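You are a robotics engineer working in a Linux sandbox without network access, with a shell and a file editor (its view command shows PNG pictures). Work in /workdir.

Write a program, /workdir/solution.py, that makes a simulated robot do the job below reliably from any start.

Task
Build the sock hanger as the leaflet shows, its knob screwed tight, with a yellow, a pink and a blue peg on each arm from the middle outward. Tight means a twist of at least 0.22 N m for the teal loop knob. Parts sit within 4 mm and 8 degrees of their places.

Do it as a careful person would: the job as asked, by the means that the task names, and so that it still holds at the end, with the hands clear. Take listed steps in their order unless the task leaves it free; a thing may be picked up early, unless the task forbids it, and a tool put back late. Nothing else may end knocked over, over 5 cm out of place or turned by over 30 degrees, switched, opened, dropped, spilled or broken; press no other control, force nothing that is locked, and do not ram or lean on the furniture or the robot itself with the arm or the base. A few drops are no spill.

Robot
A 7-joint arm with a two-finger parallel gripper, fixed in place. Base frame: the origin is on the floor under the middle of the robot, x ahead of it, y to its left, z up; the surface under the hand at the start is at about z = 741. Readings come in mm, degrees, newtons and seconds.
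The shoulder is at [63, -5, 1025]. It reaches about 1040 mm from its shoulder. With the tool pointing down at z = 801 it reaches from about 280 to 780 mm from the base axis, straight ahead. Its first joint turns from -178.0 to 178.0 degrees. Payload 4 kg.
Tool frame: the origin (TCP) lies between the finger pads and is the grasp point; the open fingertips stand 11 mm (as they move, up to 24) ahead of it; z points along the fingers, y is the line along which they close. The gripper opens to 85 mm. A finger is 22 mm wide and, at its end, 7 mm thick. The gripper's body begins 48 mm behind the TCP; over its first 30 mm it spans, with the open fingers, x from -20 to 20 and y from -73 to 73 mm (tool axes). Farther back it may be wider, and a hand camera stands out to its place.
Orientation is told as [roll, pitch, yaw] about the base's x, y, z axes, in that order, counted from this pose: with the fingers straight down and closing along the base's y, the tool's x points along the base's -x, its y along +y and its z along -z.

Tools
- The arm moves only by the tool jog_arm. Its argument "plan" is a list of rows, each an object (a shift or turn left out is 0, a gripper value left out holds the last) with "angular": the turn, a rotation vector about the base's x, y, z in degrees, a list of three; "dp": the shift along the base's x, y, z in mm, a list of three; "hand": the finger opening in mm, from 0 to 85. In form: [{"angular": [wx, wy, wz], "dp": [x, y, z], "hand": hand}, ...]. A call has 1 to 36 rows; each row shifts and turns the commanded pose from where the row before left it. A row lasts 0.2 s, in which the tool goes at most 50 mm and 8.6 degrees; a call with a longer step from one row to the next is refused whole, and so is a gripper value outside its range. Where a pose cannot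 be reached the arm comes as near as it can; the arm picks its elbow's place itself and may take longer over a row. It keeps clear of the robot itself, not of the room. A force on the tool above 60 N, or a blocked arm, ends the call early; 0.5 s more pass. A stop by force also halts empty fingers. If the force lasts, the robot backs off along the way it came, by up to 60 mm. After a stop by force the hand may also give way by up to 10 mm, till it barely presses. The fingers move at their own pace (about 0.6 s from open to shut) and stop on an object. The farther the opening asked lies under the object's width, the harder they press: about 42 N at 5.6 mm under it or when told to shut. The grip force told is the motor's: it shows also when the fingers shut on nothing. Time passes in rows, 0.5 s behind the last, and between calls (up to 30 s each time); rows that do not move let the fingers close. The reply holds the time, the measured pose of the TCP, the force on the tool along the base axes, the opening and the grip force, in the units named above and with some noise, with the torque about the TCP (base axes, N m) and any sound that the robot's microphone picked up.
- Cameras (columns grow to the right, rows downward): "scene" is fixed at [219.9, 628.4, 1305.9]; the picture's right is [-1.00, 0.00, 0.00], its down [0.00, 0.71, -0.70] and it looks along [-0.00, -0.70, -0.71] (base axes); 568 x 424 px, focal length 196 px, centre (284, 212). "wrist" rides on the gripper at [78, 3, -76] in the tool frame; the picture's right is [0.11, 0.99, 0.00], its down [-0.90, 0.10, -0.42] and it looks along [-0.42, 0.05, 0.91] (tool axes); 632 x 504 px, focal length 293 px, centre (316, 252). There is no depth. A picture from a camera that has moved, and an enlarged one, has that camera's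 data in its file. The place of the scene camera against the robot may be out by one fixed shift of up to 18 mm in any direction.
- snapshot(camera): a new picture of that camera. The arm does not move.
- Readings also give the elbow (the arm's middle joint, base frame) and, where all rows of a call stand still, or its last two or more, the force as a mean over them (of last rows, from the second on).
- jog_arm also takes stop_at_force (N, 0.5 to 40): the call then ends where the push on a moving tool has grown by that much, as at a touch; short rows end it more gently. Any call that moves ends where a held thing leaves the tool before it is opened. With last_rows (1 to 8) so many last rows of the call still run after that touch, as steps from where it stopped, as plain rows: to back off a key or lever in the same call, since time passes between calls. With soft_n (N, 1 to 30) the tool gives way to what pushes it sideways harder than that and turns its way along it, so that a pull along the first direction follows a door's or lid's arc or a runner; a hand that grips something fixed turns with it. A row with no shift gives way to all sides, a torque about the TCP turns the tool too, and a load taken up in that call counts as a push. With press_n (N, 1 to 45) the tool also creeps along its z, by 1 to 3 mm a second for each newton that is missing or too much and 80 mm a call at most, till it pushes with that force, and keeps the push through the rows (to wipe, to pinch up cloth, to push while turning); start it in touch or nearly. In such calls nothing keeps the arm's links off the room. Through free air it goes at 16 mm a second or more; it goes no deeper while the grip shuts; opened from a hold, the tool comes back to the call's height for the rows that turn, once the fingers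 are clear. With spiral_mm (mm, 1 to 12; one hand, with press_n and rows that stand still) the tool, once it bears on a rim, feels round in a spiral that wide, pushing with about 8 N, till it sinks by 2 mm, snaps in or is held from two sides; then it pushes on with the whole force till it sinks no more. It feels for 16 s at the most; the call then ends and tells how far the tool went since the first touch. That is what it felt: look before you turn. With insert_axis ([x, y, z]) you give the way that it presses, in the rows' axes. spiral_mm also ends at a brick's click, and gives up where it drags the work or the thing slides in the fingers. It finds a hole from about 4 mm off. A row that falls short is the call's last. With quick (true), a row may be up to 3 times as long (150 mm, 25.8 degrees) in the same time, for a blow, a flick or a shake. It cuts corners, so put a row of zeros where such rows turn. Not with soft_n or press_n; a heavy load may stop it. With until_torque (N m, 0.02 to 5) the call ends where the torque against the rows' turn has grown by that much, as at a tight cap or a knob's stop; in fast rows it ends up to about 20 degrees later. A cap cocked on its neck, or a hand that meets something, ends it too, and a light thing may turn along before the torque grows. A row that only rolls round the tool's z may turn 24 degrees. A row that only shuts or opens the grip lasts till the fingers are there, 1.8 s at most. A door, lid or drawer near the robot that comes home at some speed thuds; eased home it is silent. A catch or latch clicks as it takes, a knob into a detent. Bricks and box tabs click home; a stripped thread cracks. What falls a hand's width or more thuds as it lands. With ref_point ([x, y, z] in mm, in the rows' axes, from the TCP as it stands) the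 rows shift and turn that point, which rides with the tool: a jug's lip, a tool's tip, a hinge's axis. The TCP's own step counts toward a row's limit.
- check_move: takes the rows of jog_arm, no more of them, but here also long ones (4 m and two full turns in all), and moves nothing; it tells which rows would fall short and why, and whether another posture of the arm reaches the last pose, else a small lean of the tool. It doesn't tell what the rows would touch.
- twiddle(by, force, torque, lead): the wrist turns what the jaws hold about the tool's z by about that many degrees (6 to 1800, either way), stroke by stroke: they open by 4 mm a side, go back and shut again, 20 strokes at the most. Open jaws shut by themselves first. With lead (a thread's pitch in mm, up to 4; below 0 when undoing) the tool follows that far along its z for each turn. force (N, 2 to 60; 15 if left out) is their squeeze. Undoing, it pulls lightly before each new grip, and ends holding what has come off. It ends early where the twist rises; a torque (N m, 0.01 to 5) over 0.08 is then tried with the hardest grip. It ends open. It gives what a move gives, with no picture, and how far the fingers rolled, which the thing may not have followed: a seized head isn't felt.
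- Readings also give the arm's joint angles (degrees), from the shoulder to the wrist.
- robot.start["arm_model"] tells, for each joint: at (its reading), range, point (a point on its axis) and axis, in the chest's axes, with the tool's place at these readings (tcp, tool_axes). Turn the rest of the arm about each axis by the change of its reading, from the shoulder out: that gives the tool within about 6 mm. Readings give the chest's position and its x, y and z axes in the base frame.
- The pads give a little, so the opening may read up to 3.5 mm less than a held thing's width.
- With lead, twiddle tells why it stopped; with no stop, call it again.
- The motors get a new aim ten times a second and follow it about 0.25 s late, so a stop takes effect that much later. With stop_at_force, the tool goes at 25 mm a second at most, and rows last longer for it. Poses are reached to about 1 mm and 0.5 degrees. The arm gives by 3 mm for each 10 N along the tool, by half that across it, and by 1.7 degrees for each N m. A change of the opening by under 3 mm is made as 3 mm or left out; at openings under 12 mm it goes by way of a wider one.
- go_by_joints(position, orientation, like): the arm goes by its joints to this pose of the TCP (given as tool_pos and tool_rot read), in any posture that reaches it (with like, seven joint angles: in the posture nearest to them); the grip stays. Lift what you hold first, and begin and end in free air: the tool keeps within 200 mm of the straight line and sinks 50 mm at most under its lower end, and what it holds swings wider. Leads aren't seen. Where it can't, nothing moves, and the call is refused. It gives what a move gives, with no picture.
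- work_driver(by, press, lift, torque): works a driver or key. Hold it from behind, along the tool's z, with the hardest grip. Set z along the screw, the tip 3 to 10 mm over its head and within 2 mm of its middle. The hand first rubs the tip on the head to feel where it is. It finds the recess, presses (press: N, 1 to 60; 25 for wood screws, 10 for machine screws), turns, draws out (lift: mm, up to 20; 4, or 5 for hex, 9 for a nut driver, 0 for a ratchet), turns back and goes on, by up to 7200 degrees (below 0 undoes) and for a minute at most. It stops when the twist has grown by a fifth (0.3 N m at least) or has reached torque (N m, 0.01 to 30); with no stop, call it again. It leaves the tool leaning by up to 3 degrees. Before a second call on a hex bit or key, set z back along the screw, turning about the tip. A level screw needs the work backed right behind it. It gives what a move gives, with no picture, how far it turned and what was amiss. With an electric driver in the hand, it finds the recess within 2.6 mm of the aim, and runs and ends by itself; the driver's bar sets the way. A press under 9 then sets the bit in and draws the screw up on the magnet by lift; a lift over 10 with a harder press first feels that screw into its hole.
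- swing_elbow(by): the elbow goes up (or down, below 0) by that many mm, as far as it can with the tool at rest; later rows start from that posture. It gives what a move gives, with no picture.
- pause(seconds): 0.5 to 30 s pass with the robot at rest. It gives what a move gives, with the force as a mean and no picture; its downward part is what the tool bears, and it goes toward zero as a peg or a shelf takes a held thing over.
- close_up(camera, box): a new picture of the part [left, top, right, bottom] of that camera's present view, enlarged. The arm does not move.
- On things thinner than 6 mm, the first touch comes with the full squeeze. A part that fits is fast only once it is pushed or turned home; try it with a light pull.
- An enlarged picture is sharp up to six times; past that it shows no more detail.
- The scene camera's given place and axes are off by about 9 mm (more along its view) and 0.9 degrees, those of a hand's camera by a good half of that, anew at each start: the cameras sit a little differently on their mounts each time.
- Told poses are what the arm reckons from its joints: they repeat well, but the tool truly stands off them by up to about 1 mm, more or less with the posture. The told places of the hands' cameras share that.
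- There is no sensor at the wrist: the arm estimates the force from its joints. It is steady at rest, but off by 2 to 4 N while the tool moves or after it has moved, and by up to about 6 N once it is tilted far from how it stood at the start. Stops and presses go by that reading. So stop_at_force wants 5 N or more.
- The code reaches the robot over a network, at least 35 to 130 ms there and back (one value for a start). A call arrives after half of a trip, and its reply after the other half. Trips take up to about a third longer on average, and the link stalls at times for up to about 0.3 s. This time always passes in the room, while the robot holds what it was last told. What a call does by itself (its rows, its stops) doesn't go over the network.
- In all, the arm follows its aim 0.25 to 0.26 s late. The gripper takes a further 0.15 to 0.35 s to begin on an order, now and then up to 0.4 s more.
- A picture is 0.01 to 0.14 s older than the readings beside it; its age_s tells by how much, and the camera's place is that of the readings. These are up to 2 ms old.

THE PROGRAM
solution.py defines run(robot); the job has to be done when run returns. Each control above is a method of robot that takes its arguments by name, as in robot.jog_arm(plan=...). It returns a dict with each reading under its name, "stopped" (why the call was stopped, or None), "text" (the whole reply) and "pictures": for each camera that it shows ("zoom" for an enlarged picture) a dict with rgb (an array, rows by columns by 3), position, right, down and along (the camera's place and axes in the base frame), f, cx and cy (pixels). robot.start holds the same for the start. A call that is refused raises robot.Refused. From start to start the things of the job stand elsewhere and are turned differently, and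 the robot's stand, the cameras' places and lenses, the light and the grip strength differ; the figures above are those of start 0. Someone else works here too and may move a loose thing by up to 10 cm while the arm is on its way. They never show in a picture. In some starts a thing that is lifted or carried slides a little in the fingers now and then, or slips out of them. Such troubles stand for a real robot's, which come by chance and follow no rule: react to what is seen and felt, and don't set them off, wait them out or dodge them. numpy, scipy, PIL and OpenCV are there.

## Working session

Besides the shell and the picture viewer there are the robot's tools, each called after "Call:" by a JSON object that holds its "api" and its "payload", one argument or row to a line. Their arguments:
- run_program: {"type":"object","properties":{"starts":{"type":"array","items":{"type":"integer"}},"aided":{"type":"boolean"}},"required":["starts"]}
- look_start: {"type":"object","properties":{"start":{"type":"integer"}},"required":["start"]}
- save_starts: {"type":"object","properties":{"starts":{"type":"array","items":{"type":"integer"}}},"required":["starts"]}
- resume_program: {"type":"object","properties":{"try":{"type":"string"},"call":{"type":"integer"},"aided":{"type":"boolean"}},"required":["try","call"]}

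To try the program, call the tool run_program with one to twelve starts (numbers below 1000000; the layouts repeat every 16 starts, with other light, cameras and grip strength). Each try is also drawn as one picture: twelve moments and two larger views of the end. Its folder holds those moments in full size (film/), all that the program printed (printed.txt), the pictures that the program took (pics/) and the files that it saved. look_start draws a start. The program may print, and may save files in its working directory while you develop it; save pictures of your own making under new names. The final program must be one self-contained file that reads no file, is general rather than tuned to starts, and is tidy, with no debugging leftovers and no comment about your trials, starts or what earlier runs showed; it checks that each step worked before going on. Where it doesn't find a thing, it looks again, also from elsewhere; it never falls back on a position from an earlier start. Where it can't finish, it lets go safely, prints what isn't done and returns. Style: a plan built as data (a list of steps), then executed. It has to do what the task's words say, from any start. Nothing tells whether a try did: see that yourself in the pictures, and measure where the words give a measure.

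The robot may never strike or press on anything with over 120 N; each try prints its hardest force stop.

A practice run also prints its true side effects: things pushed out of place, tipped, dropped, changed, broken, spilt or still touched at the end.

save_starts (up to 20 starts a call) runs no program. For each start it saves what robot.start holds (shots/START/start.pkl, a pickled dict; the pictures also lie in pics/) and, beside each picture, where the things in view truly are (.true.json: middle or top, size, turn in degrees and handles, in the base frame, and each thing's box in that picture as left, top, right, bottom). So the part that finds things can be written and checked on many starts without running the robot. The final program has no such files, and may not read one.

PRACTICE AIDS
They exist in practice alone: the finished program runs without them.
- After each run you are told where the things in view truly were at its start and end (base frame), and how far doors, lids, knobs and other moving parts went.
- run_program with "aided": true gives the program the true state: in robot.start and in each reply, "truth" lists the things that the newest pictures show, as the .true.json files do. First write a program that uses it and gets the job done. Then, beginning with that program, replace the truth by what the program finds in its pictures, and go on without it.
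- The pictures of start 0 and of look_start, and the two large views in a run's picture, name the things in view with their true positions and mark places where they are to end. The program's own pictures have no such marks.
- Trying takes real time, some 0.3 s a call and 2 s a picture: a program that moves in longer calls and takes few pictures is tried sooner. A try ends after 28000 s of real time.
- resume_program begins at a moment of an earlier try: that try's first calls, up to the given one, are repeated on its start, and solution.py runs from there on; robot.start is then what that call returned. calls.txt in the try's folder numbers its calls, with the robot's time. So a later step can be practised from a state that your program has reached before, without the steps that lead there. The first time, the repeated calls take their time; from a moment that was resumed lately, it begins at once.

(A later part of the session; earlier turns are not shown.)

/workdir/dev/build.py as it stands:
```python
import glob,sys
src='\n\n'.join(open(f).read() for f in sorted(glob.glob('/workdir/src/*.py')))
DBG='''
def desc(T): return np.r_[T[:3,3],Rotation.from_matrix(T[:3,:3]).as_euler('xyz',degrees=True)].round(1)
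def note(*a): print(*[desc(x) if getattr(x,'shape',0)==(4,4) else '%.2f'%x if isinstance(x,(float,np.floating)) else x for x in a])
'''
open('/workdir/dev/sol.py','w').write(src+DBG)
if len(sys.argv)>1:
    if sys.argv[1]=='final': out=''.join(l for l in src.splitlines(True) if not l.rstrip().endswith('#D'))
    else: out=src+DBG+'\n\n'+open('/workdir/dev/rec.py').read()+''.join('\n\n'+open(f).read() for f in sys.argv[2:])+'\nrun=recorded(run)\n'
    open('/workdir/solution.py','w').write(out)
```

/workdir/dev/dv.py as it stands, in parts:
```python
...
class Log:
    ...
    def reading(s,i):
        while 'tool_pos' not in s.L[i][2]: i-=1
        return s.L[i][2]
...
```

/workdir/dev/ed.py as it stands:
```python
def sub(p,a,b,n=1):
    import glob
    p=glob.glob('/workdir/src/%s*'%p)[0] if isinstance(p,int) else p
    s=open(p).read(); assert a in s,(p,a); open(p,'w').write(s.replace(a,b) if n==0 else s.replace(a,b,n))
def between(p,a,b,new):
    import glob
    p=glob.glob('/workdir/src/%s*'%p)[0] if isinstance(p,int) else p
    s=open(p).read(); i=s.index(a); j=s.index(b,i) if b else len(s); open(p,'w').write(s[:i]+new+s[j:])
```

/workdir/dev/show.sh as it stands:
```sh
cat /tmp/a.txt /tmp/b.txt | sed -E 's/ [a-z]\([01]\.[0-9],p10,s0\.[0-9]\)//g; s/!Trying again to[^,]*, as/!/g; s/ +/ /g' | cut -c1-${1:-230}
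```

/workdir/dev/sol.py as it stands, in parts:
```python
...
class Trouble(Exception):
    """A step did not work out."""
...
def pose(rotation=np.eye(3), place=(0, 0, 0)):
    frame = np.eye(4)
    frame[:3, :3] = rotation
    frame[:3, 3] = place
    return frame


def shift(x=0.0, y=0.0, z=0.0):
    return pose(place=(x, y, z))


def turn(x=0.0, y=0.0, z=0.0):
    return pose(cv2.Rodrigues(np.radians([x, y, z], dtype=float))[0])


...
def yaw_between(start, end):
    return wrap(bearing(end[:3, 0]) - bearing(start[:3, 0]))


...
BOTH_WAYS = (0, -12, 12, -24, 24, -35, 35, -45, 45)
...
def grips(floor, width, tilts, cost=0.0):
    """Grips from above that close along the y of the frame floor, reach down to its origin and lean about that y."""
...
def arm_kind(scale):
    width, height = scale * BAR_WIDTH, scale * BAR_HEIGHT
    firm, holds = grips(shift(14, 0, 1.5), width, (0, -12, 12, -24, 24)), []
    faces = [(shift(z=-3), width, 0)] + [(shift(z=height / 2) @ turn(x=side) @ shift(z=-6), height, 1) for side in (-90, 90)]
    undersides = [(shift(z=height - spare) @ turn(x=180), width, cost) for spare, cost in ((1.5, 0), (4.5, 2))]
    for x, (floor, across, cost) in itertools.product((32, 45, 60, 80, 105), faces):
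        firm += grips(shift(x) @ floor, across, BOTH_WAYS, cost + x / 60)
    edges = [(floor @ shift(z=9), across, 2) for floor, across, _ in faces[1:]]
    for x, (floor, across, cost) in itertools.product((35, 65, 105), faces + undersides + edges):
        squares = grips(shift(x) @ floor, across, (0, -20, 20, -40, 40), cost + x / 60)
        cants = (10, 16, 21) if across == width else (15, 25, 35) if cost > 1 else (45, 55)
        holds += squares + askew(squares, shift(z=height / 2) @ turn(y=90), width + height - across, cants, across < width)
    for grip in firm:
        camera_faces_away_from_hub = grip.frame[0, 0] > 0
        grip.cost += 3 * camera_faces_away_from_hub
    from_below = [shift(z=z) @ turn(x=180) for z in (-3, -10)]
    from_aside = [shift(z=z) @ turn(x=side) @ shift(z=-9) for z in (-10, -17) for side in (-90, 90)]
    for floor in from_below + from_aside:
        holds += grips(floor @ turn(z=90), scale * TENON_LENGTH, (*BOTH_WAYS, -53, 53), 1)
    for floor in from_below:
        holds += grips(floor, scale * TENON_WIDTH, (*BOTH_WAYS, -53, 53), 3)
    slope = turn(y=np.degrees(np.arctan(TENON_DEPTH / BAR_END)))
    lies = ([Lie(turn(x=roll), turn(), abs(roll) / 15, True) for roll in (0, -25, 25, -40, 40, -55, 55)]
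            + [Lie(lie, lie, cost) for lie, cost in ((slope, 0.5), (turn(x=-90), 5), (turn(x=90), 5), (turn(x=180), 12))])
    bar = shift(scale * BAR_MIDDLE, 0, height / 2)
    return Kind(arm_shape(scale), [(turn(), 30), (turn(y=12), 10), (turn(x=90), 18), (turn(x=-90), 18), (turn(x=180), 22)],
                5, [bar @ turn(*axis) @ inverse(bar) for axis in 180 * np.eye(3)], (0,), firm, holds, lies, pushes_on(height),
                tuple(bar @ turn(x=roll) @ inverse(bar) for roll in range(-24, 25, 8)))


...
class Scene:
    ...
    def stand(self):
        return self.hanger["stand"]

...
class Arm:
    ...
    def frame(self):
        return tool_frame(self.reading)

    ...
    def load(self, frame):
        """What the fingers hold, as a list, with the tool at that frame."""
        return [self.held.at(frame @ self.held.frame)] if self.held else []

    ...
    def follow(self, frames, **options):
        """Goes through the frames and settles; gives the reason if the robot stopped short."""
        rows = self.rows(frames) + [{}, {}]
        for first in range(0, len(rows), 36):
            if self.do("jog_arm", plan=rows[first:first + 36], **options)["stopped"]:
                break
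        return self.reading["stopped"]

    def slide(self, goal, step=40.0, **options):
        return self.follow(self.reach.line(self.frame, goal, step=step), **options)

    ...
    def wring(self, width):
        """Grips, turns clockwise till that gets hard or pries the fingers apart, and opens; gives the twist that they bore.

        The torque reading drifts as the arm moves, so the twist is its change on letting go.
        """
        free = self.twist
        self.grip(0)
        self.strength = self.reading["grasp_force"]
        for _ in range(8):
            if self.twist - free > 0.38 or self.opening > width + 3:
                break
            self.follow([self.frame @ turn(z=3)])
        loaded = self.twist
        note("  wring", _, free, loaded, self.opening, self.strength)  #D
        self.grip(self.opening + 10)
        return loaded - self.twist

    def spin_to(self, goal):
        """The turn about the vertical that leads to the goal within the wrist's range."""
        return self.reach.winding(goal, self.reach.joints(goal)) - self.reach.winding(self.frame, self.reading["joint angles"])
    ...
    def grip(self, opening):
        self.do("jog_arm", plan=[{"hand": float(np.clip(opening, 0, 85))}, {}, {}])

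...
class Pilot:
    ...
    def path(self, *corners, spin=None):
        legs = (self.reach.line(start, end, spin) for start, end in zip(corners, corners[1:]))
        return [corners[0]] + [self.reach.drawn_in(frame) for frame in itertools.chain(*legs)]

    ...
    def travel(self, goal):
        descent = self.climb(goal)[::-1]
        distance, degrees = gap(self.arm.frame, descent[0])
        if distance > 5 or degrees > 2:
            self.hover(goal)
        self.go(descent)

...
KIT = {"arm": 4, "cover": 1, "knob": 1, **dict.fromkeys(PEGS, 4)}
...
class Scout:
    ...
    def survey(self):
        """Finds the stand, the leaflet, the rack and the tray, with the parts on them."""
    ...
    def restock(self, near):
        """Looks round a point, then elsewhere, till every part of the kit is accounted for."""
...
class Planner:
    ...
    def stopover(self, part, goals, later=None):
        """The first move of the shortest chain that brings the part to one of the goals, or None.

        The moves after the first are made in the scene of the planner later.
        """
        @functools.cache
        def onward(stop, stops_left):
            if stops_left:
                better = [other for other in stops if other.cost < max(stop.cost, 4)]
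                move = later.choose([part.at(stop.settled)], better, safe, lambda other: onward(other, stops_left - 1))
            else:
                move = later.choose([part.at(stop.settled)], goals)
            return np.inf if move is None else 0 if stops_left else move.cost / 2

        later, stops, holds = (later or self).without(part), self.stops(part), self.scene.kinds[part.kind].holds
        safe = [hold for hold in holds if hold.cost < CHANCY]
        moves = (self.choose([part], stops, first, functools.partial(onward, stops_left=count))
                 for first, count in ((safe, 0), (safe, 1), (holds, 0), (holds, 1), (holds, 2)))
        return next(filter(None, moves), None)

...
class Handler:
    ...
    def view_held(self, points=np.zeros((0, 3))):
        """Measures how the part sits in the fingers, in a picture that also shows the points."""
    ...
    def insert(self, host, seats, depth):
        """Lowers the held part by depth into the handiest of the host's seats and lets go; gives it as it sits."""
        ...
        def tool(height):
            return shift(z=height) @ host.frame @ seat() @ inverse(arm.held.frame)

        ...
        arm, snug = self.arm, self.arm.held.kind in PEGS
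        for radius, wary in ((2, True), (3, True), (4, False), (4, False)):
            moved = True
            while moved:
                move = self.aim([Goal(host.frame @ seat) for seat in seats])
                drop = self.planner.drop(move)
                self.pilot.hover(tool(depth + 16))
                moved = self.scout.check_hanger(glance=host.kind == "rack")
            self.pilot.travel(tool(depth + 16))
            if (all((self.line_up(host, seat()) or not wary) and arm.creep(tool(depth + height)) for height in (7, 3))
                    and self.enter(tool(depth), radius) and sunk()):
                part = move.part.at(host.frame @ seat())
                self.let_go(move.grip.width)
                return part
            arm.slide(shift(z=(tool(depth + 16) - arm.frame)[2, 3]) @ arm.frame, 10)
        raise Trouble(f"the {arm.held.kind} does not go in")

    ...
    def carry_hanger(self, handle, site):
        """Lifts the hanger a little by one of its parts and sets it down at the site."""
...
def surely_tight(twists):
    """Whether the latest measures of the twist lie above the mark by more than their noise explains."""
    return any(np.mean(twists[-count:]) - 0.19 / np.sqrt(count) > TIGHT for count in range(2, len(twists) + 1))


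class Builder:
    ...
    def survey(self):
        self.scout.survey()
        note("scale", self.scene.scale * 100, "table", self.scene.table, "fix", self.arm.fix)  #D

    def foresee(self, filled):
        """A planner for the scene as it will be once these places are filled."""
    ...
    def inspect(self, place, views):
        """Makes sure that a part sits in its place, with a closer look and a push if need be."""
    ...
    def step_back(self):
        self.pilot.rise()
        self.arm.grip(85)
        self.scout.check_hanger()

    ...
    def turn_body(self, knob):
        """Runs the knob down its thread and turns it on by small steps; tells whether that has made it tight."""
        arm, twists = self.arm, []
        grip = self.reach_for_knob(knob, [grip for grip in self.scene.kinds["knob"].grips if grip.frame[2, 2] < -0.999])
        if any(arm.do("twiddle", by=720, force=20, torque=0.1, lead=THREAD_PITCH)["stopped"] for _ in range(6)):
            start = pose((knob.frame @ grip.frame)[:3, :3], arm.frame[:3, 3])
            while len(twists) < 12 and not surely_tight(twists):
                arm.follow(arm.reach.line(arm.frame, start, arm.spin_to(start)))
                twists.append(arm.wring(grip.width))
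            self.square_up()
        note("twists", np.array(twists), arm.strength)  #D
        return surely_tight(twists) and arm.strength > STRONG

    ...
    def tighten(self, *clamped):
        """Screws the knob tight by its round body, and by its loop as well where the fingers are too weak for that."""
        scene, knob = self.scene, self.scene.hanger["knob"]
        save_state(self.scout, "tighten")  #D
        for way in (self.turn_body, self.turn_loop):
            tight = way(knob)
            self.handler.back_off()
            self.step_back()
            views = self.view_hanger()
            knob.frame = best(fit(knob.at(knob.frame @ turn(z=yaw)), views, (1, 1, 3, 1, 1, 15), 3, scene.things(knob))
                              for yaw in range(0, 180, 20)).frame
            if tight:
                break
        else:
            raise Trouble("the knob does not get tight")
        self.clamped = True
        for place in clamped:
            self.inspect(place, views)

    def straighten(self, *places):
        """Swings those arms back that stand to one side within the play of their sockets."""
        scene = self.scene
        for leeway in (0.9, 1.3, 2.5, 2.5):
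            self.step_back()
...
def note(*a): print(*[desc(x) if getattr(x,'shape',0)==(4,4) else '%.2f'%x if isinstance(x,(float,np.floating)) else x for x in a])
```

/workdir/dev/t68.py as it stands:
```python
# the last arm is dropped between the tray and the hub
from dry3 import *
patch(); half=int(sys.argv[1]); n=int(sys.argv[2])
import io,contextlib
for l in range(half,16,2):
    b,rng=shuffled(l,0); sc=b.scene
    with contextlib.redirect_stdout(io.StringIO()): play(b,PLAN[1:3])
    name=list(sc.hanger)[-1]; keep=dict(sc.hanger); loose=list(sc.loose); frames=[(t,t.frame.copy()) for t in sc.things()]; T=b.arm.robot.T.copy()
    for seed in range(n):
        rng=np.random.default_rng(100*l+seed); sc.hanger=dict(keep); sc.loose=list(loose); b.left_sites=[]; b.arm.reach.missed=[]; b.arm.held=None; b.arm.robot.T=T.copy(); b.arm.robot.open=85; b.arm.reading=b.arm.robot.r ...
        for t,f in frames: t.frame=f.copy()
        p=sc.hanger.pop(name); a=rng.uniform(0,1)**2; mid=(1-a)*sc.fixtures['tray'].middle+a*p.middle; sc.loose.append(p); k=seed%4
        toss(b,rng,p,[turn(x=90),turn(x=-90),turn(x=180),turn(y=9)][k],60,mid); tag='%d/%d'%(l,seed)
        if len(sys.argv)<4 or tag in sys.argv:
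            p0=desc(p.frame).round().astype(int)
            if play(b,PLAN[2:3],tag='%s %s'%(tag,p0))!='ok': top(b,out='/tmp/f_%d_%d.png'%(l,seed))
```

```bash
cd /workdir && python3 - <<'EOF'
import pickle,numpy as np
L=pickle.load(open('/workdir/runs/028_start52/log.pkl','rb'))
for i in [278,289,300,311,333,355,366,367]+list(range(376,401)):
    n,kw,r=L[i]; print(i,len(kw['plan']),np.sum([p.get('dp',[0,0,0]) for p in kw['plan']],0).round(1),r['tool_pos'],r['tool_rot'],r['opening'],np.round(r['joint angles']).astype(int),r['elbow'])
EOF
```

```text
278 8 [0. 0. 0.] [628.0, 325.8, 959.8] [-0.1, 0.2, -95.6] 48.8 [ 26  55 -14  36  11  90  50] [371.0, 144.1, 1268.9]
289 6 [ 0.  -0.1 -0.4] [627.7, 325.9, 959.1] [-0.2, 0.0, -95.8] 42.9 [ 26  55 -14  36  11  90  50] [371.9, 145.2, 1267.0]
300 6 [0.2 0.2 0.5] [627.9, 325.6, 959.2] [-0.1, -0.1, -95.7] 42.9 [ 26  55 -14  36  11  90  50] [372.3, 145.0, 1267.0]
311 6 [-0.1 -0.2 -0.2] [628.2, 326.1, 959.2] [0.1, -0.2, -95.9] 43.2 [ 26  55 -13  36  11  90  50] [370.0, 146.1, 1269.2]
333 6 [ 0.1 -0.1 -0.1] [627.9, 326.0, 959.7] [0.1, 0.2, -95.7] 43.2 [ 26  54 -14  37  11  89  50] [370.0, 144.0, 1269.9]
355 6 [-0.5  0.6  0.3] [626.1, 325.8, 958.8] [0.1, -0.2, -95.9] 42.9 [ 26  54 -13  37  11  89  50] [369.0, 146.0, 1270.9]
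366 6 [-0.2  0.9  0.3] [626.5, 327.2, 958.9] [0.0, 0.2, -96.1] 42.4 [ 26  54 -13  37  10  89  50] [368.9, 144.8, 1271.0]
367 3 [0 0 0] [626.9, 327.1, 958.9] [0.1, 0.2, -96.1] 32.8 [ 26  54 -13  37  11  89  50] [368.9, 144.8, 1271.0]
376 3 [0 0 0] [628.7, 324.5, 958.9] [0.1, 0.3, -119.8] 42.9 [27 54 -9 37  7 89 28] [366.0, 149.2, 1271.8]
377 6 [-0.8  1.2  0.5] [626.0, 328.3, 960.2] [-0.2, 0.2, -95.8] 42.9 [ 26  55 -13  36  10  90  50] [369.9, 146.0, 1269.0]
378 3 [0 0 0] [625.2, 328.2, 959.4] [-0.3, 0.2, -95.8] 32.3 [ 26  55 -13  36  10  90  50] [369.1, 145.8, 1270.0]
379 3 [0. 0. 0.] [625.7, 328.2, 959.4] [-0.4, 0.1, -98.4] 32.3 [ 26  55 -13  36  10  90  48] [370.0, 146.9, 1267.9]
380 3 [0. 0. 0.] [626.3, 328.0, 959.4] [-0.4, -0.1, -101.8] 32.3 [ 27  55 -12  35  10  90  45] [370.2, 148.9, 1267.0]
381 3 [0. 0. 0.] [626.7, 326.8, 959.6] [-0.6, -0.1, -104.6] 32.3 [ 27  55 -12  35   9  91  42] [370.2, 148.9, 1267.0]
382 3 [0. 0. 0.] [627.3, 327.4, 959.2] [-0.4, -0.1, -107.9] 32.0 [ 27  55 -11  35   9  90  39] [369.9, 150.0, 1266.9]
383 3 [0. 0. 0.] [627.7, 326.5, 959.5] [-0.1, -0.1, -111.0] 32.0 [ 27  55 -10  36   8  90  36] [368.1, 149.9, 1268.9]
384 3 [0. 0. 0.] [628.0, 326.6, 959.6] [0.2, -0.1, -113.8] 31.7 [ 27  54 -10  36   8  90  33] [367.2, 151.0, 1270.0]
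385 3 [0. 0. 0.] [627.9, 324.9, 959.4] [0.1, -0.1, -117.1] 31.2 [27 54 -9 36  8 90 30] [367.2, 151.0, 1270.0]
386 3 [0. 0. 0.] [628.3, 324.9, 959.6] [-0.1, 0.0, -119.9] 30.7 [27 54 -9 36  7 90 28] [367.2, 151.0, 1270.0]
387 3 [0 0 0] [629.1, 324.9, 959.5] [-0.2, 0.0, -119.9] 40.8 [27 55 -9 36  7 90 28] [368.1, 151.3, 1268.9]
388 6 [-1.2  0.8 -0.1] [624.6, 329.1, 959.8] [-0.1, 0.0, -95.9] 40.8 [ 26  54 -13  37  10  90  50] [368.1, 147.1, 1270.1]
389 3 [0 0 0] [623.6, 332.3, 960.3] [-0.1, 0.3, -95.8] 24.8 [ 27  54 -13  37  10  90  50] [368.0, 148.0, 1269.9]
390 3 [0. 0. 0.] [624.4, 332.7, 960.4] [0.0, 0.3, -98.5] 24.0 [ 27  54 -12  36  10  90  47] [368.0, 149.2, 1271.0]
391 3 [0. 0. 0.] [622.6, 334.8, 960.9] [-0.4, 0.3, -101.7] 0.0 [ 27  55 -12  36   9  90  44] [367.8, 151.0, 1269.0]
392 3 [0. 0. 0.] [622.4, 334.2, 961.1] [-0.1, 0.5, -104.3] 0.0 [ 27  54 -12  37   9  89  42] [364.9, 150.1, 1273.1]
393 3 [0. 0. 0.] [621.5, 336.6, 960.2] [-0.4, 0.5, -107.4] 0.0 [ 27  54 -11  36   8  90  39] [366.1, 152.3, 1269.8]
394 3 [0. 0. 0.] [622.0, 336.5, 960.3] [-0.5, 0.7, -110.1] 0.0 [ 27  54 -11  36   8  89  36] [366.2, 151.9, 1271.1]
395 3 [0. 0. 0.] [622.7, 336.7, 960.7] [-0.4, 0.6, -113.2] 0.0 [ 28  54 -10  36   8  90  33] [365.1, 152.9, 1271.0]
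396 3 [0. 0. 0.] [623.1, 336.6, 960.8] [-0.2, 0.6, -116.4] 0.0 [ 28  54 -10  37   7  89  30] [364.1, 153.9, 1272.0]
397 3 [0. 0. 0.] [623.2, 336.8, 960.8] [-0.5, 0.4, -119.3] 0.0 [28 55 -9 36  7 90 28] [365.0, 156.2, 1269.0]
398 3 [0 0 0] [623.1, 337.8, 960.8] [-0.6, 0.5, -119.2] 9.6 [28 55 -9 36  7 90 28] [365.0, 156.2, 1269.0]
399 6 [  4.8 -12.1  -1.4] [626.5, 326.8, 962.8] [0.2, 0.2, -96.3] 10.9 [ 26  54 -13  37  10  90  50] [367.9, 145.0, 1271.9]
400 3 [0 0 0] [626.0, 326.4, 961.3] [0.1, 0.3, -96.0] 0.0 [ 26  54 -13  37  10  89  50] [367.9, 144.0, 1273.1]
```

```bash
cd /workdir && cat > /tmp/e.py <<'EOF'
import sys; sys.path.insert(0,'dev')
from ed import *
sub(15,'''    for x, (floor, across, cost) in itertools.product((32, 45, 60, 80, 105), faces):
        firm += grips(shift(x) @ floor, across, BOTH_WAYS, cost + x / 60)
''','''    for floor, across, cost in faces:
        for x in (32, 45, 60, 80, 105) if across == width else (32, 45, 60):
            firm += grips(shift(x) @ floor, across, BOTH_WAYS, cost + x / 60)
''')
sub(70,'''            self.pilot.travel(tool(depth + 16))
            if (all(''','''            self.pilot.travel(tool(depth + 16))
            unstrained = arm.held
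            if (all(''')
sub(70,'''            arm.slide(shift(z=(tool(depth + 16) - arm.frame)[2, 3]) @ arm.frame, 10)
''','''            arm.held = unstrained
            arm.slide(shift(z=(tool(depth + 16) - arm.frame)[2, 3]) @ arm.frame, 10)
            self.view_held()
''')
sub(40,'''        self.strength = self.reading["grasp_force"]
        for _ in range(8):
            if self.twist - free > 0.38 or self.opening > width + 3:
                break
            self.follow([self.frame @ turn(z=3)])
        loaded = self.twist
        note("  wring", _, free, loaded, self.opening, self.strength)  #D
        self.grip(self.opening + 10)
        return loaded - self.twist
''','''        self.strength = self.reading["grasp_force"]
        for _ in range(8):
            if self.twist - free > 0.38 or abs(self.opening - width) > 3:
                break
            self.follow([self.frame @ turn(z=3)])
        loaded, opening = self.twist, self.opening
        note("  wring", _, free, loaded, self.opening, self.strength)  #D
        self.grip(max(opening, width) + 10)
        if opening < width - 3:
            raise Trouble("the fingers have lost the knob")
        return loaded - self.twist
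''')
sub(80,'''            start = pose((knob.frame @ grip.frame)[:3, :3], arm.frame[:3, 3])
            while len(twists) < 12 and not surely_tight(twists):
''','''            while len(twists) < 12 and not surely_tight(twists):
                start = pose((knob.frame @ grip.frame)[:3, :3], arm.frame[:3, 3])
''')
sub(80,'''        """Screws the knob tight by its round body, and by its loop as well where the fingers are too weak for that."""
        scene, knob = self.scene, self.scene.hanger["knob"]
''','''        """Screws the knob tight by its round body, and by its loop as well where the fingers are too weak for that.

        A stand that has turned along is turned back.
        """
        scene, knob, site = self.scene, self.scene.hanger["knob"], self.scene.stand.frame
''')
sub(80,'''        for place in clamped:
            self.inspect(place, views)

    def straighten''','''        for place in clamped:
            self.inspect(place, views)
        if abs(yaw_between(site, scene.stand.frame)) > 18:
            self.handler.carry_hanger(knob, pose(site[:3, :3], scene.stand.frame[:3, 3]))
            self.step_back()

    def straighten''')
sub(80,'''        self.scout.survey()
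''','''        self.scout.survey()
        if any(map(self.scout.missing, KIT)):
            self.scout.restock(self.scene.fixtures["tray"].middle)
''')
EOF
python3 /tmp/e.py; cd dev; (timeout 570 python3 t68.py 0 4 >/tmp/a.txt 2>&1 & timeout 570 python3 t68.py 1 4 >/tmp/b.txt 2>&1; wait); cat /tmp/a.txt /tmp/b.txt | grep -v "Warn\|def desc" | sed -E 's/ +/ /g; s/!Trying again to [^,]*, as/!/g' > /tmp/new68.txt; wc -l /tmp/new68.txt; grep -E "FAIL|!|CARRY|a\([0-9]{2}" /tmp/new68.txt | cut -c1-260; grep -o DOWN /tmp/new68.txt | wc -l;  grep -o DOWN /tmp/base68.txt | wc -l
```

```text
64 /tmp/new68.txt
12/2 [644 495 793 180 0 -48] ok 12s short 0 a(18.3,p7,s0.7) DOWN[574 362 788 25 0 23] a(0.1,p10,s0.6)
14/2 [453 493 788 180 0 44] ok 30s short 0 a(19.1,p10,s0.2) DOWN[409 642 786 -55 0 -4] a(3.3,p10,s0.0)
13/0 [ 705 297 797 90 0 -173] ok 4s short 0 a(20.4,p3.5,s0.2) DOWN[ 587 699 793 40 0 -153] a(1.1,p10,s0.0)
15/2 [524 453 761 180 0 5] ok 100s short 0 CARRY[ 0 0 -20] a(3.3,p10,s0.0) DOWN[ 500 419 751 -180 0 -93] a(1.6,p10,s0.4) DOWN[564 516 762 90 0 87] a(6.0,p10,s0.6) DOWN[484 507 785 40 0 17] a(0.1,p10,s0.0) CARRY[ 0 0 20]
15/3 [587 446 763 0 9 -32] ok 5s short 0 CARRY[ 0 0 20] a(0.1,p10,s0.0) CARRY[ 0 0 -20]
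57
54
```

```bash
cd /workdir && cat > /tmp/e.py <<'EOF'
import sys; sys.path.insert(0,'dev')
from ed import *
sub(65,"for first, count in ((safe, 0), (safe, 1), (holds, 0), (holds, 1), (holds, 2)))","for first, count in itertools.product((safe, holds), range(3)))")
EOF
python3 /tmp/e.py; (python3 dev/dry2.py 0 1 0 1 2 3 4 5 6 7 >/tmp/a.txt 2>&1 & python3 dev/dry2.py 0 1 8 9 10 11 12 13 14 15 >/tmp/b.txt 2>&1; wait; sh dev/show.sh | cut -c1-60 | tr '\n' ';'); python3 dev/build.py dev; rm -rf /tmp/src_030; cp -r src /tmp/src_030; df -h /workdir | tail -1
```

```text
0/0 ok 10s short 0;1/0 ok 9s short 0 k(0.6,p5,s0.0);2/0 ok 12s short 0 a(1.3,p2.5,s0.1) a(4.0,p10,s0.0) DOWN[493;3/0 ok 10s short 0 a(0.8,p2.5,s0.0) a(0.8,p3.5,s0.0) a(3.0,p;4/0 ok 21s short 0 DOWN[637 168 750 0 0 -5] a(0.0,p7,s0.0) a;5/0 ok 11s short 0 DOWN[ 565 506 776 -174 90 0];6/0 ok 13s short 0 DOWN[554 257 742 82 0 43] a(2.0,p10,s0.0);7/0 ok 8s short 0 a(0.0,p3.5,s0.0);8/0 ok 11s short 0 a(0.1,p2.5,s0.0) a(0.1,p2.5,s0.0) a(2.9,p;9/0 ok 11s short 0 a(0.0,p2.5,s0.0) a(3.0,p10,s0.0) DOWN[478;10/0 ok 30s short 0 a(0.1,p7,s0.0) a(2.9,p10,s0.0) DOWN[477 ;11/0 ok 14s short 0 a(3.5,p10,s0.0) DOWN[470 600 778 0 0 31];12/0 ok 14s short 0 DOWN[ 547 123 762 90 60 -177] a(0.1,p7,s;13/0 ok 11s short 0 a(0.3,p2.5,s0.0) DOWN[461 544 785 0 0 7];14/0 ok 11s short 0 a(2.7,p10,s0.2) DOWN[550 559 776 0 0 176;15/0 ok 10s short 0 a(3.4,p10,s0.0) DOWN[492 625 776 0 0 17];/dev/vda        252G  7.7G   74G  10% /
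```

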